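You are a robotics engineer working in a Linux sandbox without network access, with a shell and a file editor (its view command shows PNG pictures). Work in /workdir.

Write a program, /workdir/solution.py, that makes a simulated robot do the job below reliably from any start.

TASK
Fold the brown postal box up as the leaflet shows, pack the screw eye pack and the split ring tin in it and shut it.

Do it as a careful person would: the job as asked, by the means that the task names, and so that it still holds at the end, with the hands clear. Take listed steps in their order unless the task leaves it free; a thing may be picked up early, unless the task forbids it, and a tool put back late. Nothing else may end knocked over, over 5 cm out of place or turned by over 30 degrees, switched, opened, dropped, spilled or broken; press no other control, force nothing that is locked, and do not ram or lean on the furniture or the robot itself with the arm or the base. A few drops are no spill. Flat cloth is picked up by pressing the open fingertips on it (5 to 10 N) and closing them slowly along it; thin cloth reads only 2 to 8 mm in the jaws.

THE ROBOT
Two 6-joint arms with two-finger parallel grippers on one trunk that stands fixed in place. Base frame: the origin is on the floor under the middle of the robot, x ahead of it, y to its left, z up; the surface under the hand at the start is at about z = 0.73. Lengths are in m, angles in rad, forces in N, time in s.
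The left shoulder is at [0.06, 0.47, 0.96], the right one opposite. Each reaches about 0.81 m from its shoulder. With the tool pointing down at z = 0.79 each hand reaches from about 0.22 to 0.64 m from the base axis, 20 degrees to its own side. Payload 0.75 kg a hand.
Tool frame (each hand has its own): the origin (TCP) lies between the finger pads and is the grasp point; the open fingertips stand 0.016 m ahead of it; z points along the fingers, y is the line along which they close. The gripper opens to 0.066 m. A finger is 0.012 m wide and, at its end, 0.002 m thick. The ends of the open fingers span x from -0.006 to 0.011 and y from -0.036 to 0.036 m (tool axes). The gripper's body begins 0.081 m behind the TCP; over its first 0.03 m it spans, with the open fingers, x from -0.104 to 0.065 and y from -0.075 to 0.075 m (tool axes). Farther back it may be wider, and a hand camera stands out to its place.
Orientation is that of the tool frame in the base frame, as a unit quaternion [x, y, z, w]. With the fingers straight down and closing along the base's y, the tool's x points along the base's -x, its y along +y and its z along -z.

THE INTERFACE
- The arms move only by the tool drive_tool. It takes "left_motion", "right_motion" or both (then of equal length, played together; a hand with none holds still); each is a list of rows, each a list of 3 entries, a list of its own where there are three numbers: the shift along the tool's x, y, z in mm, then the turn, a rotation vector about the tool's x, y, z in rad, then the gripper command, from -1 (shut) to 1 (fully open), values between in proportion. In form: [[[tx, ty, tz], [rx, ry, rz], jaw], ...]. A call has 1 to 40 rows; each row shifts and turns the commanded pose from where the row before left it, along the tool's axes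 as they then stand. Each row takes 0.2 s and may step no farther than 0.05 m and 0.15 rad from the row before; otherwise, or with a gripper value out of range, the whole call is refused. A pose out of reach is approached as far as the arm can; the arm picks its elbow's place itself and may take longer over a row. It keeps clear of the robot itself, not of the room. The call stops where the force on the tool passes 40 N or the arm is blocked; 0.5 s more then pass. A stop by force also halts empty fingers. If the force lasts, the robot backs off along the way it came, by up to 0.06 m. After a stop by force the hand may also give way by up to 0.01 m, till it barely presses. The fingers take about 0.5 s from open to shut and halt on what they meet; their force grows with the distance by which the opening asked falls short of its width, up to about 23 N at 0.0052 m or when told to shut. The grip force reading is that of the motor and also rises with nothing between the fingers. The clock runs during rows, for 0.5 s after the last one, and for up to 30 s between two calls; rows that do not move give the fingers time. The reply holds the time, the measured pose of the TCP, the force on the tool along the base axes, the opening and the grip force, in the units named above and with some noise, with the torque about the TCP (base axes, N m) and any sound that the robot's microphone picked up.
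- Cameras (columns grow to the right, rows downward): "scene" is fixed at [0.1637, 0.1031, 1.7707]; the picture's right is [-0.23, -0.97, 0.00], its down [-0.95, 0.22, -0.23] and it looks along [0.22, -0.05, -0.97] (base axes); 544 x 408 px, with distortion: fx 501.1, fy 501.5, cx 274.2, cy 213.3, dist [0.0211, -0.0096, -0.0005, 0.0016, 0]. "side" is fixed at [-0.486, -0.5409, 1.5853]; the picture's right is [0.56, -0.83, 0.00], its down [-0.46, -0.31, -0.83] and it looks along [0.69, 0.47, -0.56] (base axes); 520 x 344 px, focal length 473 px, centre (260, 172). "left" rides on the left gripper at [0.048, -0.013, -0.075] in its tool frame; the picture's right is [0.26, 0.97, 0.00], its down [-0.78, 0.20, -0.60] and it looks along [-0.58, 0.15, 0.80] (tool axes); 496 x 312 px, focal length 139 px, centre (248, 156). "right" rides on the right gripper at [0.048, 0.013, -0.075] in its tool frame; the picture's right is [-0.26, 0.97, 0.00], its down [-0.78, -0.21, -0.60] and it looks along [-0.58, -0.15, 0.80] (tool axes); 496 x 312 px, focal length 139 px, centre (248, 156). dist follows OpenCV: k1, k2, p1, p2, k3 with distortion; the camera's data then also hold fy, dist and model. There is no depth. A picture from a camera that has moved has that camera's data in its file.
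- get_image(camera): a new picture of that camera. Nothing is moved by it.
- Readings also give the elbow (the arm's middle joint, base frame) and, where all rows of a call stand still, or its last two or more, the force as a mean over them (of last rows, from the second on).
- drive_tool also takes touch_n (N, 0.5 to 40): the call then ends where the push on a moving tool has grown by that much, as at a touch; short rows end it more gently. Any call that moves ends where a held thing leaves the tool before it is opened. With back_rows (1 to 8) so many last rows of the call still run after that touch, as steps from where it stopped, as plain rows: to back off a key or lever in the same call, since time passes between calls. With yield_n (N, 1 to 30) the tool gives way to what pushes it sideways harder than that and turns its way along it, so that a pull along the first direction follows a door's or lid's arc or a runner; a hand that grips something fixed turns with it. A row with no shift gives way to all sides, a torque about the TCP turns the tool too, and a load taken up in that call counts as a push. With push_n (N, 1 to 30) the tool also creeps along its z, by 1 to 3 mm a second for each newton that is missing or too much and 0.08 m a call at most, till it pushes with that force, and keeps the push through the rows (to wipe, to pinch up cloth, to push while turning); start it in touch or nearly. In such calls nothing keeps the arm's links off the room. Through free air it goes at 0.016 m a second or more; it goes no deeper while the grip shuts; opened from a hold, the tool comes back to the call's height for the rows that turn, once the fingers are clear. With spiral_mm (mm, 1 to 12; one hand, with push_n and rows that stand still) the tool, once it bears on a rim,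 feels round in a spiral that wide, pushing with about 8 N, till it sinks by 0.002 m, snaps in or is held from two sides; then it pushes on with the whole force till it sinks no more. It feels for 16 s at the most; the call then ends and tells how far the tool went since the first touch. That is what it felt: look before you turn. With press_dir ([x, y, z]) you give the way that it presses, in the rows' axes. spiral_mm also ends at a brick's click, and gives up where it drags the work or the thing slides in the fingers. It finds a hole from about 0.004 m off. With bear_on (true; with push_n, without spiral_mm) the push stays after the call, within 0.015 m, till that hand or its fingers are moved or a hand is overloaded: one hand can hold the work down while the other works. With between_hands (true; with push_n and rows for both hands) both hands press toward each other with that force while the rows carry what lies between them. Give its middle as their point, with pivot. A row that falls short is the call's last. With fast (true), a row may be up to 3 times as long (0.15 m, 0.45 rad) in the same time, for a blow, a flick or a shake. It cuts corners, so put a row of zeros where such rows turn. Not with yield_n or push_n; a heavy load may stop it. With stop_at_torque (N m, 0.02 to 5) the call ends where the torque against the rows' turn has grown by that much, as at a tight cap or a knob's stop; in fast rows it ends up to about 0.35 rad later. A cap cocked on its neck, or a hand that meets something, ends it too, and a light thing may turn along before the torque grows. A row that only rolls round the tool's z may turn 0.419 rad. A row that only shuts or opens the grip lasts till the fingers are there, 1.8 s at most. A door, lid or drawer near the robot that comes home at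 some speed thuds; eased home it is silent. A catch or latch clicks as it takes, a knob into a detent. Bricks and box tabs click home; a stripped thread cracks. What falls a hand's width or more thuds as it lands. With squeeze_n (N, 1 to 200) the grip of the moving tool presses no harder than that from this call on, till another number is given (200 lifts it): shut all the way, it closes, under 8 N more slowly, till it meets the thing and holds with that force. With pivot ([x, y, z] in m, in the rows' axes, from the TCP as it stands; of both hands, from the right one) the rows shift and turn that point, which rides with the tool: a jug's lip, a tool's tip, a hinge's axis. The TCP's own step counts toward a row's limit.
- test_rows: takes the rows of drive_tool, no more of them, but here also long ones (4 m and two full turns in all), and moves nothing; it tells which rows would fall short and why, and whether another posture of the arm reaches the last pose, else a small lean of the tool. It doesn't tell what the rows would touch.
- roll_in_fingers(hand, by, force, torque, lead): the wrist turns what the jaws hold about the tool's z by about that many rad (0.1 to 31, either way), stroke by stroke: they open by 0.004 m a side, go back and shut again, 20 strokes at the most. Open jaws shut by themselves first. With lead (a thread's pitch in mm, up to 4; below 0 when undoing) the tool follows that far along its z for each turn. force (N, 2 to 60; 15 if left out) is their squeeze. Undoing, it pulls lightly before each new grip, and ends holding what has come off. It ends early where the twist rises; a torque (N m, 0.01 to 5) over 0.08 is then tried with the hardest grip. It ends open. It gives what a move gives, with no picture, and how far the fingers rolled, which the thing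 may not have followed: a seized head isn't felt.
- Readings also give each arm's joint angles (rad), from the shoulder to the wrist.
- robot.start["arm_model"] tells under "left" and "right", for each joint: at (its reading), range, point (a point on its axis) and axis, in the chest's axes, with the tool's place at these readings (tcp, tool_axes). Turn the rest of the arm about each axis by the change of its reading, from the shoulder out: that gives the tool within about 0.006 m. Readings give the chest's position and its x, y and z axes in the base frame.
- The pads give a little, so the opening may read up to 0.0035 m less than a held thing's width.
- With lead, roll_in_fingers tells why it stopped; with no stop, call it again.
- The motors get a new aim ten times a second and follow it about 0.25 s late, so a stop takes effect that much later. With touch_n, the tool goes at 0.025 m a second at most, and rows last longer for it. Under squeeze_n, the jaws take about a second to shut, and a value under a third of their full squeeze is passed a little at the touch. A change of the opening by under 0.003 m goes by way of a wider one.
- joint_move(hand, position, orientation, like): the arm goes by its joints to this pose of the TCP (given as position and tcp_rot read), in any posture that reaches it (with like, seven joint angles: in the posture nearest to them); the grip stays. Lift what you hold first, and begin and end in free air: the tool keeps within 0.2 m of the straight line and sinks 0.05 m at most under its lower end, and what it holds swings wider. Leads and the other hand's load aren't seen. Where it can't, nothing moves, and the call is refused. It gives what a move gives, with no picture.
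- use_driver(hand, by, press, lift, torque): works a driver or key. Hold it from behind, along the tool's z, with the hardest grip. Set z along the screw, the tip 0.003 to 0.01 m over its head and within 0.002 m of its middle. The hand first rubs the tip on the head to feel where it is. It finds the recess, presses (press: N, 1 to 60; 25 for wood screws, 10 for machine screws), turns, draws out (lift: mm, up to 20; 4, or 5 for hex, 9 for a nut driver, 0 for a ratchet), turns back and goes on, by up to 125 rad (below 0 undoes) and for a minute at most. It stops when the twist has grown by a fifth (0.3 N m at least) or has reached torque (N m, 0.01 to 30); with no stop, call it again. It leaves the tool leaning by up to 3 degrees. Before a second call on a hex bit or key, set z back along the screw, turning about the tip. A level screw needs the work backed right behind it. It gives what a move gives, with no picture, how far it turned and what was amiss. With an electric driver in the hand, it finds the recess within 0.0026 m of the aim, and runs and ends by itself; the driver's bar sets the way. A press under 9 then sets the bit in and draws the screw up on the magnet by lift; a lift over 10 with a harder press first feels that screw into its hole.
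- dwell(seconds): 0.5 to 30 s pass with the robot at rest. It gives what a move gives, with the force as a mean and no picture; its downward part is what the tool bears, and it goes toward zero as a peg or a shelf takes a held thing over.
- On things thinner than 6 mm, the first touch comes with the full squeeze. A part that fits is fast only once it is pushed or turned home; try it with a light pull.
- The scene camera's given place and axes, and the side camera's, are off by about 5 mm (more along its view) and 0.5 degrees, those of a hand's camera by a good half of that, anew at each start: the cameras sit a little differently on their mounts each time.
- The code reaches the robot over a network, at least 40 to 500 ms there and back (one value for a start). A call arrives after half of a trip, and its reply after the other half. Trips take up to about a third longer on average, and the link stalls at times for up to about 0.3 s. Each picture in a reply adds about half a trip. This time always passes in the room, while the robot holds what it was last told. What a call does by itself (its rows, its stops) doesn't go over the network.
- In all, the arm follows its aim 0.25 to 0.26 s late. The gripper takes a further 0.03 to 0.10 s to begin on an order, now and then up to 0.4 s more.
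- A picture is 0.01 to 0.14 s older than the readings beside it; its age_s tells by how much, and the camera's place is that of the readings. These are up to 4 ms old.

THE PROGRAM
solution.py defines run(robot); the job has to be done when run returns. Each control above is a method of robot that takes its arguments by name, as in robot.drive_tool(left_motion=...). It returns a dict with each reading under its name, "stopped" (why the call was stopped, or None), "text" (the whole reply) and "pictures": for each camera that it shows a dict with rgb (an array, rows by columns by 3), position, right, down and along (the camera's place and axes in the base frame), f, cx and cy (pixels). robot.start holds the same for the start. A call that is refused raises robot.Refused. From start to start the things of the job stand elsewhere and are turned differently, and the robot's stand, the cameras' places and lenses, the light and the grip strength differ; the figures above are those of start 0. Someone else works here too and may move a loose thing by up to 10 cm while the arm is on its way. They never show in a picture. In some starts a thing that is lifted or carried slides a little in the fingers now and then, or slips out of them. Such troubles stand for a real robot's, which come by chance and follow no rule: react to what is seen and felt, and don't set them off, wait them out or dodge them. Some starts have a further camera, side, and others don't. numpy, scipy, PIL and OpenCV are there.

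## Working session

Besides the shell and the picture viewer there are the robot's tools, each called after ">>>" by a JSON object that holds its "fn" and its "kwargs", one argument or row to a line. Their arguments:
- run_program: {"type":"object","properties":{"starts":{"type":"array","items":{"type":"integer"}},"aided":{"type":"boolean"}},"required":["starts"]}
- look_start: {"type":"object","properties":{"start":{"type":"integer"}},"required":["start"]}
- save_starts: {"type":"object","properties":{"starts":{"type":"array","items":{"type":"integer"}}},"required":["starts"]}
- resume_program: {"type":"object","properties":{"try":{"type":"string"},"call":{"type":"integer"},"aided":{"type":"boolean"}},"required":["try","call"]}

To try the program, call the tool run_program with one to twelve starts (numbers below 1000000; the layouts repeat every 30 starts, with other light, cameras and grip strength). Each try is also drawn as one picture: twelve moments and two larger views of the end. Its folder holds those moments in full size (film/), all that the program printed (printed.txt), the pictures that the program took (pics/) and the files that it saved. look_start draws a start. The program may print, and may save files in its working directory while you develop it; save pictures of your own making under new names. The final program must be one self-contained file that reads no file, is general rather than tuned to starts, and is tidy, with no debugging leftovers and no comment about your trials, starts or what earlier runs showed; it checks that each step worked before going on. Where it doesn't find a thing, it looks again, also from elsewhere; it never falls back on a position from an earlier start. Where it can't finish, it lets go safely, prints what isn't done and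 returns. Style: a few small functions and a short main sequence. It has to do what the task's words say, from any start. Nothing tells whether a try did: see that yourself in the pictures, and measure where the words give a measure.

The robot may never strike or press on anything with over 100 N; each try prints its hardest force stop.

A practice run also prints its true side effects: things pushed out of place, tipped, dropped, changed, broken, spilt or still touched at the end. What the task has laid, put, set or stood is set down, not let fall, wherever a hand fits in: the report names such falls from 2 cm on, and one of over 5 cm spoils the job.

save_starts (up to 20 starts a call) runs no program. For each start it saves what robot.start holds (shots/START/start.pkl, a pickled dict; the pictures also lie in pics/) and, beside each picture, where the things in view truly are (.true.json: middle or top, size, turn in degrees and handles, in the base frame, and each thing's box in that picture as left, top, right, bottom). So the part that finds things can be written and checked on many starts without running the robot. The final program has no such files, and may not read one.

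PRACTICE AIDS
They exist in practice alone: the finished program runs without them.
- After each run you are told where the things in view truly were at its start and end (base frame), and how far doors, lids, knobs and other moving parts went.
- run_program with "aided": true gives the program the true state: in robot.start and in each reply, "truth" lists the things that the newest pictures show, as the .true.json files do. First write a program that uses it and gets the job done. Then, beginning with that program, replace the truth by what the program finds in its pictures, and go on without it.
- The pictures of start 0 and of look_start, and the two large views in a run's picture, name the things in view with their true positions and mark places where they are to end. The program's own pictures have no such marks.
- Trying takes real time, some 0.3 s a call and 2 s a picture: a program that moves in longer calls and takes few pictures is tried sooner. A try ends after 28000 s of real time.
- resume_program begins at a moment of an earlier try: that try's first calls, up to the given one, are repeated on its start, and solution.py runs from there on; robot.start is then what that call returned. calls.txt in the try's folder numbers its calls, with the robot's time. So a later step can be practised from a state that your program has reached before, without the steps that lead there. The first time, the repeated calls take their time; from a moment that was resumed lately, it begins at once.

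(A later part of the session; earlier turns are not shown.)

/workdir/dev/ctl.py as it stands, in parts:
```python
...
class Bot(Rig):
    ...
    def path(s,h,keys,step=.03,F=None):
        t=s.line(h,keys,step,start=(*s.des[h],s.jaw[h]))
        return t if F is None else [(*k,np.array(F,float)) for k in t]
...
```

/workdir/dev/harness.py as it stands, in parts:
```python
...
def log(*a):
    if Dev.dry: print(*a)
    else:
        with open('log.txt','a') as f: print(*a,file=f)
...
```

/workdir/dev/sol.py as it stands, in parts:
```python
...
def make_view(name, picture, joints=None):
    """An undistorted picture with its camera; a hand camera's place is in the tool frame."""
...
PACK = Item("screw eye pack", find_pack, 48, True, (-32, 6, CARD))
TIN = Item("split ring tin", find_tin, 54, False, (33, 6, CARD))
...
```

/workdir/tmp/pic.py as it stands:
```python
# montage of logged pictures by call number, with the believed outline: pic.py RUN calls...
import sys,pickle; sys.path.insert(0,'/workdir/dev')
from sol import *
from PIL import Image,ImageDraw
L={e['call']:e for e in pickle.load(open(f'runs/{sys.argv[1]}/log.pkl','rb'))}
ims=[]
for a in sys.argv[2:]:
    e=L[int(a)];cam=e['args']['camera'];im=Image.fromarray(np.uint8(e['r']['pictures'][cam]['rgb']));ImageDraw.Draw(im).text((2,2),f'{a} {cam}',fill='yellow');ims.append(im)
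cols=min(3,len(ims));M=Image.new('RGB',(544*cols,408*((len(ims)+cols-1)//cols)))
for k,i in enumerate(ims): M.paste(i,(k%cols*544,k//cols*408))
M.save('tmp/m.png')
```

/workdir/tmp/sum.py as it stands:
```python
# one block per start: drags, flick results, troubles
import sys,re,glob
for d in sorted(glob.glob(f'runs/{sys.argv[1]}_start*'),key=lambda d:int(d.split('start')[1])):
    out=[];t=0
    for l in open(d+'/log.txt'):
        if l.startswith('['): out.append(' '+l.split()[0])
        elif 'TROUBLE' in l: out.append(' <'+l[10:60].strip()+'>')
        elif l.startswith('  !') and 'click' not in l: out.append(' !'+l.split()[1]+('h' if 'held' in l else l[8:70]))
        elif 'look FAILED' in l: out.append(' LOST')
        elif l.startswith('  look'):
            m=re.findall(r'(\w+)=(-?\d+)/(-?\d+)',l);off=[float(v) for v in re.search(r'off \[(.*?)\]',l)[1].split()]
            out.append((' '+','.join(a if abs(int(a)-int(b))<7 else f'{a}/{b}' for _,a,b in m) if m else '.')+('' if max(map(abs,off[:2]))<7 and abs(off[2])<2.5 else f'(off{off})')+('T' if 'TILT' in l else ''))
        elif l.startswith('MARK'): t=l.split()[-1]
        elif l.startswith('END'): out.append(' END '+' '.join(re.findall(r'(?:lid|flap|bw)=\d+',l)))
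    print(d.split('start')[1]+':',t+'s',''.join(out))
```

```bash
cd /workdir; python3 tmp/sum.py 070
```

```text
61: 1138s  [0].. [1]. [2]. [3].. 29 92 [4]. 1 22 91/84 [5]. 87,88 [6] 86,86 [7] 24 !263h 90,81,99 [8]. [9].. 15 96 [10]. 33 97 [11] 24/17 64 [12].. [13]. [14] 88,95,85 END bw=88 flap=85 lid=95
62: 1003s  [0].. [1]. [2]. [3]. 13 87 [4]. 22 91/84 [5]. 88,86 [6] 87,86 [7] 24 90,80,99 [8]. [9]. 10 28 95 [10]. 35 96 [11] 25 65 [12].. [13]. [14] 88,95,85 END bw=88 flap=85 lid=95
64: 862s  [0].. [1]. [2]. [3].. 29 90 [4]. 1 22 91/84 [5].. 87,88 [6] 86,86 [7] 23 !275h !276h 90,81,98 [8]. [9]. 18 96 [10]. 33 97 [11] 25 64 [12].. <a hand cannot reach [645. -46. 835.]> [12]. <a hand cannot reach [653. -52. 835.]> [12]. <a hand cannot reach [651. -49. 835.]>
67: 517s  [0].. [1]. [2]. [3]... 28 88 [4]. 23/0 28 89 [5]. 86,88 [6] 86,86 [7] 24 !275h !276h 90,80/28,99 <the wall top stands at 28 degrees> [7] 90,80/27,99 <the wall top stands at 27 degrees> [7] 90,80/26,99 <the wall top stands at 26 degrees>
69: 1104s  [0].. [1]. [2]. [3].. 26/13 87 [4]. 1 LOST 23 <the box is not in sight> [4]. 90 [5]. 87,86 [6] 87,87 [7] 23 90,81,98 [8]. [9].. 1 21 95 [10]. 32 97 [11] 26/17 66 [12].. [13]. [14] 88,95,85 END bw=88 flap=85 lid=95
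70: 961s  [0].. [1]. [2]. [3].. 29 87 [4]. 16 90 [5]. 86,87 [6]. 87,86 [7] 24 90,81,98 [8]. [9]. 15 95 [10]. 32 98 [11] 24 64 [12].. [13]. [14] 88,95,85 END bw=88 flap=85 lid=95
72: 1053s  [0].. [1]. [2]. [3].. 31/24 87 [4]. 0 23 91/84 [5].. 89,86 [6] 88,86 [7] 23 90,81,98 [8]. [9]. 15 96 [10]. 32 99 [11] 25 64 [12]... [13]. [14] 88,95,85 END bw=88 flap=85 lid=95
73: 1158s  [0].. [1]. [2]. [3]. 28 92 [4]. 1 21 92 [5]. 88,89 [6]. 87,87 [7] 23 !255h !256h 90,80,99 [8]. [9].. 17 96 [10]. 34 99 [11] 23/16 65 [12]... [13]. [14] 88,95,85 END bw=88 flap=85 lid=95
75: 897s  [0].. [1]. [2]. [3]. 30 87 [4]. 21/13 91 [5]. 87,85 [6] 87,85 [7] 24 90,80,99 [8]. [9]. 18 95 [10]. 33 97 [11] 22/13 64 [12].. [13]. [14] 88,95,85 END bw=88 flap=85 lid=95
76: 1142s  [0].. [1]. [2]. [3].. 32/7 38/8 87 [4]. 23 90 [5]. 87,88 [6] 86,87 [7] 24 !256h !257h !258h 90,80,99 [8]. [9]. 1 24 95 [10]. 33 98 [11] 27/11 66 [12]... [13]. [14] 88,95,85 END bw=88 flap=85 lid=95
79: 1162s  [0].. [1]. [2]. [3]. 30/22 87 [4]. 1 24 92/84 [5]. 88,87 [6]. 86,85 [7] 24 90,80,99 [8]. [9].. 16 95 [10]. 34 97 [11] 0 26 65 [12]... [13]. [14] 88,95,85 END bw=88 flap=85 lid=95
88: 960s  [0].. [1]. [2]. [3]. 30 91 [4]. 10 28 90 [5]. 86,87 [6] 86,86 [7] 23 90,81,98 [8]. [9].. 16 95 [10]. 32 96 [11] 24 64 [12].. [13]. [14] 88,95,85 END bw=88 flap=85 lid=95
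```

```bash
cd /workdir
sed -n '/^\[12\]/,$p' runs/070_start64/log.txt | cut -c1-150 | head -24; grep -A1 'locate.*pack' runs/070_start64/log.txt | head -2; echo; sed -n '/^\[7\]/,$p' runs/070_start67/log.txt | cut -c1-150|head -8; grep -B3 -A4 FAILED runs/070_start69/log.txt | cut -c1-150; cat tmp/mkset.py; cat tmp/ev2.py | head -40
```

```text
[12] pack the screw eye pack
  look 416 [364.   7. 181.] off [ 2.3 -0.   0.9] 
  locate 420 screw eye pack [648.6 -48.8 144. ] [ 421.  482.    8. -176.    0.]
  look 427 [365.   7. 181.] off [2.8 0.1 0.9] 
  TROUBLE a hand cannot reach [645. -46. 835.]
[12] pack the screw eye pack
  locate 431 screw eye pack [656.7 -53.9 144. ] [ 421.  482.    8. -176.    0.]
  look 438 [364.   7. 181.] off [2.1 0.2 0.8] 
  TROUBLE a hand cannot reach [653. -52. 835.]
[12] pack the screw eye pack
  locate 442 screw eye pack [654.  -51.3 144. ] [ 421.  482.    8. -176.    0.]
  look 449 [364.   7. 181.] off [2.5 0.  0.9] 
  TROUBLE a hand cannot reach [651. -49. 835.]
  locate 35 screw eye pack [292.5 314.2 156. ] [290. 317.   8. 154.   0.]
  pick 39 w 47.6 tip [289.7 315.5   2.4] [290. 316.   9. 154.   0.]

[7] roll the front wall over
  look 273 [389.  18. 179.] off [-1.   2.9 -0.8] fw=24/24
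  ! 275 stopped in row 26 (left hand): the held thing left the tool; the commanded pose is now the measured one []
  ! 276 stopped in row 2 (left hand): the held thing left the tool; the commanded pose is now the measured one []
  ! 282 None ['heard: click, click']
  look 292 [391.  17. 178.] off [-0.6  4.1 -0.1] fw=90/90 wt=80/28 iw=99/95 nfe=90 ffe=90
  TROUBLE the wall top stands at 28 degrees
[7] roll the front wall over
[4] fold up the near side
  look 132 [418.   2. 176.] off [ 0.6 -0.2 -0.6] 
  look 142 [429.  -1. 173.] off [ 0.5  1.8 -0.8] ns=1/2
  look FAILED 151
  look 160 [432.  -3. 171.] off [ 1.8  0.6 -0.2] ns=23/22
  TROUBLE the box is not in sight
[4] fold up the near side
  look 173 [417.   1. 174.] off [ 0.8  0.8 -0.6] 
# dataset of looks with truth from batch runs: mkset.py 047 048 ...
import sys,pickle,glob,copy,re; sys.path.insert(0,'/workdir/dev')
from harness import *
out=[];AB={abbr(n):n for n in PANELS}
for r in sorted(f for a in sys.argv[1:] for f in glob.glob(f'runs/{a}*/log.pkl')):
    L={e['call']:e for e in pickle.load(open(r,'rb'))};step=None
    TT={};T={}
    for k,e in L.items():
        for t in e['r'].get('truth',[]): T[short(t['name'])]=t
        TT[k]=dict(T)
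    for line in open(r.replace('log.pkl','log.txt')):
        if line[0]=='[': step=int(line[1:line.index(']')])
        m=re.match(r'  look (?:FAILED )?(\d+)',line)
        if not m: continue
        k=int(m[1]);tri=[L[k]]
        while tri[0]['args']['camera']!='scene': tri.insert(0,L[tri[0]['call']-1])
        T=TT[k];st=tri[0]['state'];A={n:t['now'] for n,t in T.items() if 'now' in t}
        if st['mirror']<0: A={n.replace('near','@').replace('far','near').replace('@','far'):v for n,v in A.items()}
        cr=tri[0].get('creases') or [AB[a] for a in re.findall(r'(\w+)=-?\d+/',line)]
        P=[(e['args']['camera'],e['r']['pictures'][e['args']['camera']],e['joints'].get(e['args']['camera'])) for e in tri]
        out.append(dict(run=r[5:-8],call=k,step=step,state=st,A=A,pics=P,creases=list(cr),place=np.r_[np.array(T['box']['centre'][:2])*1000,T['box']['yaw']]))
pickle.dump(out,open('tmp/set.pkl','wb'));print(len(out))
import sys,pickle; sys.path.insert(0,'/workdir/dev')
from harness import *
D=pickle.load(open('tmp/ev.pkl','rb'));base={};by={}
for o,r in D:
    base.setdefault(o['run'],r[0][0]);by.setdefault(o['step'],[]).append([x[0]-base[o['run']] for x in r])
for s,v in by.items():
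    v=np.array(v);print(s,len(v),*[f'| rms {np.sqrt((v[:,i]**2).mean(0))} max {abs(v[:,i]).max(0)}' for i in range(v.shape[1])])
for o,r in D:
    if o['step']>=11 and o['call']>355: print(o['run'][4:],o['call'],o['step'],f"flap {o['A']['flap']:.0f}",*[f"| {x[0]-base[o['run']]} {x[1]} {x[2]['flap']:.0f}" for x in r])
```

```bash
cd /workdir; python3 tmp/pic.py 070_start64 418 419 420; cat > tmp/loc.py <<'E'
# score of the true thing and of the best false match, in each view of each locate
import sys,pickle,glob,re; sys.path.insert(0,'/workdir/dev')
from harness import *
import sol
out=[]
for r in sorted(f for a in sys.argv[1:] for f in glob.glob(f'runs/{a}*/log.pkl')):
    L={e['call']:e for e in pickle.load(open(r,'rb'))}
    for line in open(r.replace('log.pkl','log.txt')):
        m=re.match(r'  locate (\d+) ([a-z ]+) \[.*?\] \[(.*?)\]',line)
        if m:
            k=int(m[1]);E=[L[k-2],L[k-1],L[k]]
            out.append(dict(run=r[5:-8],call=k,name=m[2],true=np.array(m[3].split(),float),state=E[0]['state'],pics=[(e['args']['camera'],e['r']['pictures'][e['args']['camera']],e['joints'].get(e['args']['camera'])) for e in E]))
pickle.dump(out,open('tmp/loc.pkl','wb'));print(len(out))
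E
python3 tmp/loc.py 070 065; cat > tmp/loc2.py <<'E'
import sys,pickle; sys.path.insert(0,'/workdir/dev')
from sol import *
for o in pickle.load(open('tmp/loc.pkl','rb')):
    if sys.argv[1] not in o['name']: continue
    item=PACK if 'pack' in o['name'] else TIN;s=''
    for p in o['pics']:
        sc,pl=item.find(make_view(*p),o['state']);d=np.linalg.norm(pl[:2]-o['true'][:2])
        s+=f' {sc:.2f}'+('' if d<20 else f'F({pl[0]:.0f},{pl[1]:.0f})' if sc>.3 else 'f')
    print(o['run'][-2:],o['call'],o['true'][:2].astype(int),s)
E
(python3 tmp/loc2.py pack > /tmp/p.txt & python3 tmp/loc2.py tin > /tmp/t.txt; wait); wc -l /tmp/p.txt /tmp/t.txt; grep F /tmp/p.txt; echo; grep F /tmp/t.txt | head -30
```

```text
106
Still running in the background as job /tmp/bash_jobs.1000/27f303654e4b (pid 10715).
```

View /workdir/tmp/m.png

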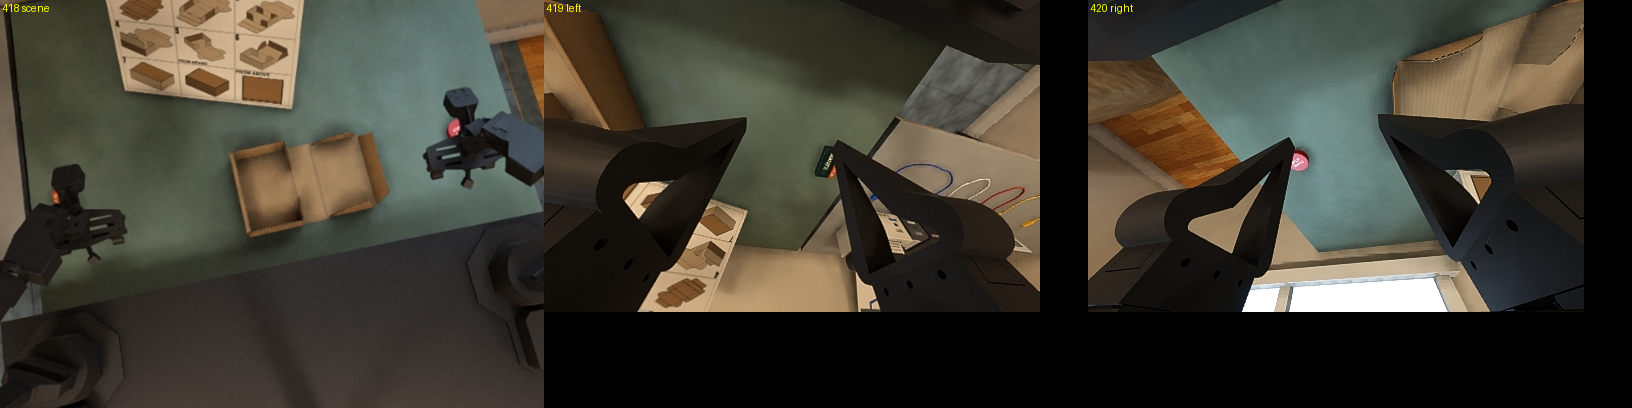

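```bash
cd /workdir; tail -n +2 /tmp/bash_jobs.1000/27f303654e4b/stdout | head -70; echo; grep -v F /tmp/p.txt | cut -c1-60 | paste - - | head -40
```

```text
  53 /tmp/p.txt
  53 /tmp/t.txt
 106 total
30 35 [524 358]  0.93 0.35F(499,343) 0.04f
37 35 [556 329]  0.96 0.56F(521,341) 0.39F(453,-558)
39 394 [425 480]  0.39F(351,-267) 0.95 0.34F(445,39)
39 407 [391   8]  0.62F(426,-3) 0.10f 0.32F(390,-25)
41 366 [426 482]  0.38F(699,81) 0.95 0.20f
41 383 [405   9]  0.45 0.60F(433,-24) 0.87
44 35 [464 271]  0.97 0.60F(448,241) 0.22f
61 420 [421 479]  0.83 0.41F(377,471) 0.07f
64 420 [421 482]  0.44F(456,480) 0.65F(649,-49) 0.07f
64 431 [421 482]  0.43F(464,483) 0.71F(657,-54) 0.07f
64 442 [421 482]  0.44F(463,482) 0.65F(654,-51) 0.07f
67 35 [556 329]  0.93 0.47 0.30F(471,-601)
69 453 [418 479]  0.37F(465,486) 0.84 0.30f
69 468 [394   4]  0.31F(711,185) 0.30F(432,-30) 0.62
70 35 [305 428]  0.40F(280,432) 0.87 0.26f
70 400 [305 428]  0.41F(281,432) 0.91 0.27f
70 419 [393  -1]  0.36F(435,13) 0.28f 0.96
73 35 [413 425]  0.40F(669,231) 0.92 0.20f
73 426 [413 425]  0.38F(669,231) 0.95 0.19f
73 441 [392  -6]  0.40F(429,1) 0.35F(619,-27) 0.74
75 390 [395   5]  0.35F(429,-21) 0.12f 0.51F(393,-15)
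76 35 [443 464]  0.49F(465,443) 0.97 0.36F(433,-608)
76 424 [443 464]  0.51F(465,443) 0.97 0.38F(431,-607)
76 443 [390 -11]  0.32F(703,283) 0.32F(410,-51) 0.96
88 409 [415 483]  0.35F(467,498) 0.61 0.02f
88 424 [389   1]  0.79 0.39F(426,-34) 0.11f

39 433 [322  -1]  0.57 0.27f 0.49F(339,13)
44 51 [ 422 -434]  0.77 0.33F(447,467) 0.58
58 400 [327  -1]  0.55 0.46 0.44F(338,16)
69 494 [329  -3]  0.63 0.52F(339,-22) 0.48F(349,8)
70 445 [328  -8]  0.62 0.42 0.54F(348,9)
76 473 [323 -13]  0.51 0.26f 0.55F(332,5)
79 482 [322  -7]  0.54 0.26f 0.56F(334,9)
88 450 [324  -2]  0.58 0.49F(342,-11) 0.35F(337,18)

31 35 [389 380]  0.67 0.96 0.03f	32 35 [512 301]  0.91 0.70 0.01f
34 35 [290 317]  0.66 0.96 0.08f	35 35 [509 510]  0.83 0.66 0.03f
36 35 [575 325]  0.92 0.55 0.20f	39 35 [575 368]  0.95 0.40 0.24f
40 35 [305 428]  0.31 0.96 0.19f	41 35 [394 385]  0.98 0.93 0.04f
58 35 [499 270]  0.97 0.36 0.10f	58 365 [414 483]  0.26f 0.62 0.09f
58 378 [392   2]  0.65 0.13f 0.17f	61 35 [389 380]  0.91 0.92 0.07f
61 439 [394   1]  0.39 0.85 0.94	62 35 [512 302]  0.94 0.65 0.08f
62 396 [428 479]  0.10f 0.87 0.07f	62 411 [395   2]  0.86 0.06f 0.78
64 35 [290 317]  0.96 0.97 0.06f	69 35 [575 368]  0.96 0.47 0.13f
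72 35 [463 329]  0.95 0.73 0.05f	72 434 [420 486]  0.89 0.88 0.06f
72 449 [393  -3]  0.88 0.08f 0.91	75 35 [447 468]  0.91 0.74 0.03f
75 375 [447 468]  0.91 0.77 0.03f	79 35 [452 212]  0.93 0.01f 0.14f
79 441 [415 483]  0.88 0.92 0.05f	79 456 [387  -2]  0.89 0.06f 0.88
88 35 [498 270]  0.97 0.49 0.11f	
```

```bash
cd /workdir; grep -v F /tmp/t.txt | sed 's/  */ /g' | cut -c1-44 | paste - - - | head -40
```

```text
30 51 [ 426 -312] 0.77 0.22f 0.61	30 67 [ 427 -319] 0.78 0.22f 0.61	30 82 [ 368 -306] 0.78 0.19f 0.74
31 51 [ 360 -341] 0.76 0.30f 0.50	32 51 [ 315 -342] 0.80 0.22f 0.65	34 51 [ 355 -351] 0.78 0.24f 0.70
35 44 [ 528 -200] 0.84 0.16f 0.13f	36 51 [ 596 -471] 0.72 0.12f 0.56	37 51 [ 505 -369] 0.73 0.24f 0.60
39 51 [ 418 -327] 0.81 0.24f 0.37	39 420 [ 417 -480] 0.80 0.15f 0.65	40 44 [ 472 -349] 0.74 0.25f 0.37
40 60 [ 465 -362] 0.74 0.25f 0.32	41 51 [ 399 -333] 0.85 0.16f 0.29	41 396 [ 428 -479] 0.80 0.17f 0.65
41 409 [336 2] 0.70 0.22f 0.56	58 51 [ 386 -368] 0.75 0.26f 0.71	58 387 [ 422 -479] 0.71 0.19f 0.62
61 53 [ 360 -340] 0.81 0.25f 0.73	61 450 [ 418 -481] 0.79 0.21f 0.61	61 465 [330 0] 0.56 0.45 0.53
62 53 [ 316 -342] 0.79 0.22f 0.80	62 422 [ 417 -485] 0.27 0.23f 0.58	62 437 [330 0] 0.65 0.45 0.51
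64 53 [ 355 -351] 0.71 0.25f 0.75	67 53 [ 505 -369] 0.79 0.21f 0.58	69 53 [ 418 -326] 0.77 0.20f 0.62
69 479 [ 415 -481] 0.70 0.16f 0.41	70 46 [ 472 -349] 0.75 0.23f 0.50	70 430 [ 410 -486] 0.17f 0.12f 0.55
72 53 [ 540 -373] 0.72 0.20f 0.58	72 460 [ 426 -480] 0.17f 0.21f 0.61	72 475 [329 -11] 0.63 0.23f 0.58
73 46 [ 419 -308] 0.72 0.25f 0.50	73 456 [ 419 -484] 0.17f 0.15f 0.61	73 471 [328 -12] 0.66 0.22f 0.54
75 46 [ 457 -283] 0.80 0.21f 0.66	75 401 [ 424 -479] 0.77 0.19f 0.59	75 416 [332 1] 0.60 0.49 0.39
76 46 [ 621 -257] 0.56 0.21f 0.58	76 458 [ 421 -480] 0.55 0.15f 0.60	79 53 [ 489 -520] 0.78 0.24f 0.54
79 467 [ 489 -520] 0.78 0.17f 0.53	88 53 [ 386 -368] 0.79 0.29f 0.71	88 435 [ 421 -480] 0.54 0.15f 0.60
```

```bash
cd /workdir; ls; wc -l src/*.py; cat src/i_items.py; cat src/j_job.py
```

```text
dev
pics
runs
shots
solution.py
src
start0
tmp
  177 src/a_model.py
  306 src/b_vision.py
  245 src/c_motion.py
   60 src/d_setup.py
   55 src/e_drag.py
  131 src/f_fold.py
   60 src/g_roll.py
   40 src/h_lid.py
  109 src/i_items.py
  195 src/j_job.py
 1378 total
# ------------------------------------------------------------------------------------ packing

# A thing to pack: its width in the jaws, whether they must take it across, and its place in the box.
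Item = namedtuple("Item", "name find width oblong spot")
PACK = Item("screw eye pack", find_pack, 48, True, (-32, 6, CARD))
TIN = Item("split ring tin", find_tin, 54, False, (33, 6, CARD))
GRIP_HEIGHT = 4.5
SURE = 0.5  # the score from which a thing counts as found


def level(degrees):
    return np.r_[polar(degrees), 0]


def bearing(arm, point):
    """The direction and the distance of a point from the arm's shoulder, seen from above."""
    x, y = point[:2] - shoulder(arm.side)[:2]
    return np.degrees(np.arctan2(y, x)), np.hypot(x, y)


def facing(arm, point, line=None):
    """The hand's heading at a point: away from its shoulder, or the like way along a line."""
    away, _ = bearing(arm, point)
    return away if line is None else away + (line - away + 90) % 180 - 90


def grip_key(point, heading, lean, jaw, rise=0, step=None):
    """The key with the fingers round a thing that lies at this point, or this far above it."""
    R = axes(polar(lean) @ [-Z, level(heading)], level(heading + 90))
    return free_key(point + (GRIP_HEIGHT + rise) * Z - R @ TIP, R, jaw, step)


def locate(cell, item):
    """The place (x, y, turn) of a thing, looked for from one lookout after another."""
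    for lookout in LOOKOUTS:
        look_from(cell, lookout)
        score, place = max((item.find(view, cell.state) for view in cell.views()), key=lambda match: match[0])
        if score > SURE:
            return place
    raise Failed(f"the {item.name} is not in sight")


def holds(arm, item):
    return abs(arm.width - item.width + 2) < 5


def pick(cell, item, place):
    """Take hold of a thing, following it by the hand's camera; returns the arm and the hand's lean."""
    arm = cell.arms[int(place[1] < 0)]

    def key(jaw, rise=0, step=None):
        point = np.r_[place[:2], TABLE]
        return grip_key(point, facing(arm, point, place[2] if item.oblong else None), lean, jaw, rise, step)

    for _ in range(4):
        lean = np.clip((bearing(arm, place)[1] - 540) / 4, 0, 25)
        cell.move({arm: [key(1, 85)] * 2})
        before, (score, place) = place, item.find(cell.view(arm.name), cell.state)
        if score < SURE:
            break
        if np.linalg.norm((place - before)[:2]) < 15:
            cell.move({arm: [key(1, 30, 20), key(1, 22, 8), key(1, 0, 6), key(1)]})
            cell.move({arm: [key(-1)] * 3}, squeeze_n=200)
            if holds(arm, item):
                return arm, lean
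            cell.move({arm: [key(1)] * 2})
            raise Failed(f"the fingers missed the {item.name}")
    raise Failed(f"the {item.name} is not where it was seen")


def carry(cell, item, place, goal, height, line=None):
    """Pick a thing up, take it to the goal at this height and set it down, lengthwise along a line."""
    arm, lean = pick(cell, item, place)
    heading, ajar = facing(arm, goal, line), jaw_for(item.width + 7)

    def key(jaw, rise=0, step=None):
        return grip_key(goal, heading, lean, jaw, rise, step)

    cell.move({arm: [shifted(cell, arm.aim, height * Z, 15), key(-1, height, 25), key(-1, height)]})
    if not holds(arm, item):
        raise Failed(f"the {item.name} slipped out of the fingers")
    cell.move({arm: [key(-1, 10, 15), key(-1, 0, 4), key(-1)._replace(force=-3 * Z)]})
    if not holds(arm, item):
        raise Failed(f"the {item.name} slipped out of the fingers")
    cell.move({arm: [key(ajar)] * 3 + [key(ajar, 20, 7), key(ajar, 110, 20)]})


def clear_away(cell, item):
    """Move a thing to the table's side if it lies where the box is to be folded."""
    place = locate(cell, item)
    if abs(place[1]) < 400:
        carry(cell, item, place, np.array([420, np.sign(place[1]) * 480, TABLE]), 14)


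def in_box(cell, place):
    frame, origin = box_frame(cell.state)
    return (abs((place[:2] - origin[:2]) @ frame[:2, :2]) < [70, 40]).all()


def pack(cell, item):
    place = locate(cell, item)
    if not in_box(cell, place):
        frame, origin = box_frame(cell.state)
        carry(cell, item, place, origin + frame @ item.spot, 80, cell.state["place"][2] + 90)
        retire(cell)
        if not in_box(cell, locate(cell, item)):
            raise Failed(f"the {item.name} is not in the box")


# ---------------------------------------------------------------------------------- the steps

def get_ready(cell):
    for arm in cell.arms:
        cell.jump(arm, *rest_key(arm)[:2])
    calibrate(cell)


def bring(cell, x, y, turn, inset=0):
    """Slide the box to where both hands can work on it, at least `inset` from the table's near edge."""
    mirror = cell.state["mirror"]
    goal = np.array([max(x, cell.table_edge + inset), mirror * y, 90 + mirror * (turn - 90)], float)
    for drags in range(5):
        off = way_to(cell, goal)
        if np.linalg.norm(off[:2]) < 9 + drags and abs(off[2]) < 3.5 + drags / 2:
            return
        drag(cell, goal)
        retire(cell)
        inspect(cell)
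    raise Failed("the box does not slide into place")


def loosen(cell, arm, flap):
    """Flick a flat flap till it stands clear of the table."""
    flicks = 0
    while cell.state[flap.name] < 8:
        if flicks == 5:
            raise Failed(f"the {flap.name} does not come off the table")
        flick(cell, arm, flap)
        flicks += 1
        cell.state[flap.name] = 12
        cell.look(flap.name)


def fold_side(cell, flap, spot, peak):
    hold(cell, cell.back, stance(0, -0.6, level(150)), spot)
    loosen(cell, cell.front, flap)
    fold_over(cell, cell.front, flap, peak)
    cell.state.update({name: -30 for name, part in PANELS.items() if part.parent == flap.name})


def fold_ears(cell, end):
    """Fold both ears at the lid's end (1) or at the front (-1) inward."""
    arm, holder = (cell.back, cell.front)[::end]
    hold(cell, holder, stance(0, 0.6 * end, level(90 - 60 * end)), (0, -45 * end), 15)
    for side in (1, -1):
        fold_ear(cell, arm, side, end, -1, -48, 115)
        fold_ear(cell, arm, side, end, 1, 25, 152)
    if end < 0:
        for side in (1, -1):
            square_up(cell, arm, side)


def roll_front(cell):
    """Raise the front wall, roll the inner wall over the ears and pinch the two together."""
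    if tabs_locked(cell):
        return
    arm, state = cell.front, cell.state
    hold(cell, cell.back, stance(0, -1.05, level(120)), (0, 35), 24)
    loosen(cell, arm, Flap("front wall", 0, 123, 190, 0, -Y))
    keys = roll_keys(cell, state["front wall"], state["wall top"] + state["inner wall"])
    behind = [0, -19, 16]
    cell.move({arm: [shifted(cell, keys[0], behind + 70 * Z), shifted(cell, keys[0], behind, 20)]})
    cell.move({arm: keys + keys[-1:]})
    slide_down(cell, arm)
    pinch_home(cell, arm)


def lock_tabs(cell):
    """Press the double wall down till both its tabs have clicked into the base."""
    for shift in (0, 40, -40):
        press_ridge(cell, cell.front, 24, shift=shift)
        if tabs_locked(cell):
            return
        lift_off(cell, cell.front)
    raise Failed("the tabs have not clicked home")


def fold_on_lid(cell, flap, holding, spot, peak):
    hold(cell, cell.front, holding, spot)
    loosen(cell, cell.back, flap)
    fold_over(cell, cell.back, flap, peak, narrowest=-0.2)


def lift_and_lower(cell, keys, lowest):
    """Take the lid up through these keys, let its creases yield and ease it back down."""
    arm, down = cell.back, [shifted(cell, key, 0 * Z, 30) for key in keys[:lowest:-2]]
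    cell.move({arm: [shifted(cell, keys[0], [0, 40, 60]), shifted(cell, keys[0], 25 * Y, 20),
                     keys[0]._replace(step=5), *keys, *keys[-1:] * 10]})
    cell.move({arm: down + [shifted(cell, down[-1], 30 * Y, 20)]})


def raise_lid(cell):
    """Stand the back wall up with the lid nearly straight, so that the wings clear the ears."""
    arm, slope = cell.back, cell.state["back wall"] + cell.state["lid"]
    if slope < 12:
        lift_and_lower(cell, [lift_key(cell, turn) for turn in np.linspace(0, 75, 14)], 0)
    if slope < 60:
        lift_and_lower(cell, [lid_key(cell, wall, min(10 + wall / 2, 24), 85 + wall / 18, min(wall / 10, 2))
                              for wall in np.linspace(0, 90, 19)], 5)
    keys = [lid_key(cell, wall, 35, 16, wall / 15, lean=1.3) for wall in np.linspace(35, 90, 10)]
    cell.move({arm: [shifted(cell, keys[0], [0, 45, 25]), *keys, *[lid_key(cell, 90, 35, 16, 6, 1)] * 2,
                     cradle_key(cell, 54, gap=-6)._replace(step=8), cradle_key(cell, 54)]})
    check_reached(arm, "the back wall does not go up")


def shut(cell):
    """Close the lid while the other hand bends the flap in behind the front wall."""
    front, back = cell.front, cell.back
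    press_ridge(cell, front, 20, 1)
    raise_lid(cell)
    before = flap_key(cell, 54, 60)
    cell.move({front: [shifted(cell, key, shift, step) for key, shift, step in (
        (front.aim, [0, 0, 0], None), (front.aim, [0, -30, 10], 10), (front.aim, [0, -50, 50], 20),
        (before, [0, -30, 20], 20), (before, [0, -5, 10], 20))]})
    cell.move({front: [flap_key(cell, 54, flap, force) for flap, force in np.linspace((60, 0), (114, 3), 8)]})
    lids = np.linspace(54, 74, 8)
    cell.move({front: [flap_key(cell, lid, 114) for lid in lids], back: [cradle_key(cell, lid) for lid in lids]})
    check_reached(back, "the flap does not go in behind the front wall")
    cell.move({front: [shifted(cell, front.aim, [0, -15, 3], 5), shifted(cell, front.aim, [0, -50, 40], 20)]})
    cell.move({back: [cradle_key(cell, lid, 4) for lid in (77, 81, 85, 88, 90, 90)]})
    cell.move({back: [cradle_key(cell, 90, 10)] * 3})
    cell.wait(5)
    cell.move({back: [shifted(cell, back.aim, shift, step) for shift, step in (
        ([0, 0, 0], None), ([0, 8, 8], 2), ([0, 60, 100], 15))]})


# A step: what it is for, where the box must lie for it, what is done, and the angles that the
# creases which it folds are to have afterward.
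Step = namedtuple("Step", "name place act creases")
STEPS = [
    Step("find the flat box", None, get_ready, {}),
    Step("make room beside the pack", None, lambda cell: clear_away(cell, PACK), {}),
    Step("make room beside the tin", None, lambda cell: clear_away(cell, TIN), {}),
    Step("fold up the far side", (375, 50, 180), lambda cell: fold_side(
        cell, Flap("far side", 0, 59, 126, 0.6, -X), (45, 25), 156), {"far side": 90}),
    Step("fold up the near side", (418, 0, 174, 178), lambda cell: fold_side(
        cell, Flap("near side", 0, 59, 126, 0.4, -X), (-45, 25), 152), {"near side": 90}),
    Step("fold in the back ears", (385, 20, 180), lambda cell: fold_ears(cell, 1),
         {"near back ear": 87, "far back ear": 87}),
    Step("fold in the front ears", (385, 20, 180), lambda cell: fold_ears(cell, -1),
         {"near front ear": 87, "far front ear": 87}),
    Step("roll the front wall over", (385, 20, 180), roll_front,
         {"front wall": 90, "wall top": 85, "inner wall": 95}),
    Step("lock the front wall's tabs", None, lock_tabs, {}),
    Step("fold up the near wing", (408, 120, 180, 174), lambda cell: fold_on_lid(
        cell, Flap("near wing", 205, 51.4, 110, -0.7, X), stance(-0.3, 0.7, X), (-30, 188), 158),
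        {"near wing": 96}),
    Step("fold up the far wing", (385, 110, 180), lambda cell: fold_on_lid(
        cell, Flap("far wing", 205, 51.4, 110, -0.5, X), stance(-0.4, 0.5, level(75)), (22, 195), 158),
        {"far wing": 96}),
    Step("fold up the flap", (385, 110, 180), lambda cell: fold_on_lid(
        cell, Flap("flap", -15, 51, 175, 0.3, Y), stance(-0.9, 0.5, level(165)), (10, 178), 105),
        {"flap": 62}),
    Step("pack the screw eye pack", (360, 0, 180), lambda cell: pack(cell, PACK), {}),
    Step("pack the split ring tin", None, lambda cell: pack(cell, TIN), {}),
    Step("shut the lid", None, shut, {"back wall": 89, "lid": 91, "flap": 88})]
TRIES = 3


def attempt(cell, step):
    """Try a step once, clear the hands and check the creases; returns what went wrong, if anything."""
    trouble = None
    try:
        if step.place:
            bring(cell, *step.place)
        step.act(cell)
    except (Failed, cell.robot.Refused) as failure:
        trouble = str(failure)
    retire(cell)
    cell.state.update(step.creases)
    inspect(cell, *step.creases)
    short = [f"the {name} stands at {cell.state[name]:.0f} degrees"
             for name, angle in step.creases.items() if cell.state[name] < angle - 20]
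    return trouble or ", ".join(short) or None


def complete(cell, step):
    for _ in range(TRIES):
        trouble = attempt(cell, step)
        if trouble is None:
            return
        print(f"Trying to {step.name}: {trouble}.")
    raise Failed(trouble)


def run(robot):
    cell = Cell(robot)
    for done, step in enumerate(STEPS):
        try:
            complete(cell, step)
        except (Failed, robot.Refused) as failure:
            print(f"Giving up, as {failure}. Not done: {'; '.join(left.name for left in STEPS[done:])}.")
            return
    print("The box is folded up, packed and shut.")
```

```bash
cd /workdir; cat src/g_roll.py
```

```text
def up(angle):
    """The direction of a part of the front wall that is turned up this far from the table."""
    return polar(angle) @ [-Y, Z]


def roll_key(cell, wall, roll, radius, inward, down):
    """The inner finger on the inner wall, rolled this far, and the outer one behind the front wall."""
    foot, slope = PANELS["front wall"].hinge, wall + roll
    edge = foot + 59 * up(wall) + 6.5 * up(wall + min(roll, 85)) + 57.6 * up(slope)
    inner = edge - (57.6 - radius) * up(max(slope, 70)) - 2.5 * up(slope + 90)
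    inner[2] = max(inner[2], 6)
    _, span, rise = inner - (foot + 43 * up(wall) - 2.5 * up(wall + 90))
    tilt = np.clip(np.degrees(np.arctan2(max(rise, 0), span)), 0, np.interp(slope, [30, 90], [44, 53]))
    width = min(np.hypot(span, max(rise, 0)) - 2, 60, max(1.3 * (inner[2] - 20), 0) if slope < 90 else 60)
    return cell.key(Stance(-up(90 - tilt), -Y, jaw_for(width), -1), inner, 30, inward * Y - down * Z)


# The front wall's angle, the inner wall's roll, the fingertip's distance from the inner wall's
# crease, and the push inward and downward.
ROLL = [(86, 32, 37, 3, 2), (88, 44, 37, 3, 4), (88, 56, 37, 2, 5), (87, 68, 37, 1, 6), (86, 80, 37, 0, 6),
        (86, 92, 38, 0, 6), (86, 104, 39, 0, 6), (87, 116, 41, 1, 6), (88, 128, 43, 2, 6), (89, 140, 45, 3, 6),
        (89, 150, 48, 3, 5)]
FOOT = 15  # the height at which the double wall is pinched


def roll_keys(cell, wall, roll):
    rest = [point for point in ROLL if point[1] > roll + 5] or ROLL[-1:]
    return [roll_key(cell, *point) for point in [*np.linspace((wall, roll, 37, 0, 0), rest[0], 9), *rest[1:]]]


def slide_down(cell, arm):
    """Bring the fingertips down the inner wall to where they have the leverage to pinch it home."""
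    for _ in range(6):
        excess = cell.tip(arm)[2] - FOOT
        if excess < 2:
            return
        cell.move({arm: [arm.aim._replace(p=arm.aim.p - min(excess, 4) * Z)] * 2})


def pinch_key(cell, width, jaw, tilt=0, down=-1):
    """The key with a finger on each side of the double wall, whose foot is this wide."""
    return cell.key(stance(0, np.tan(np.radians(tilt)), -Y, jaw), [0, width / 2 - 68, FOOT], 6, 2 * Y - down * Z)


def tabs_locked(cell):
    return cell.sounds.count("click") >= 2


def pinch_home(cell, arm):
    """Pinch the double wall, and rock it till its tabs have slid over the base and into their slots."""
    cell.move({arm: [pinch_key(cell, width, jaw_for(width)) for width in (26, 18, 10)]
               + [pinch_key(cell, 14, -1)] * 3})
    for _ in range(12):
        if tabs_locked(cell):
            break
        down = 8 if arm.width < 10.5 else -1
        cell.move({arm: [pinch_key(cell, arm.width, -1, tilt, down) for tilt in (-6, -6, 0, 6, 6, 0)]})
    cell.move({arm: [pinch_key(cell, arm.width, jaw_for(arm.width + gap), down=0) for gap in (5, 5, 5, 14, 14)]})
```

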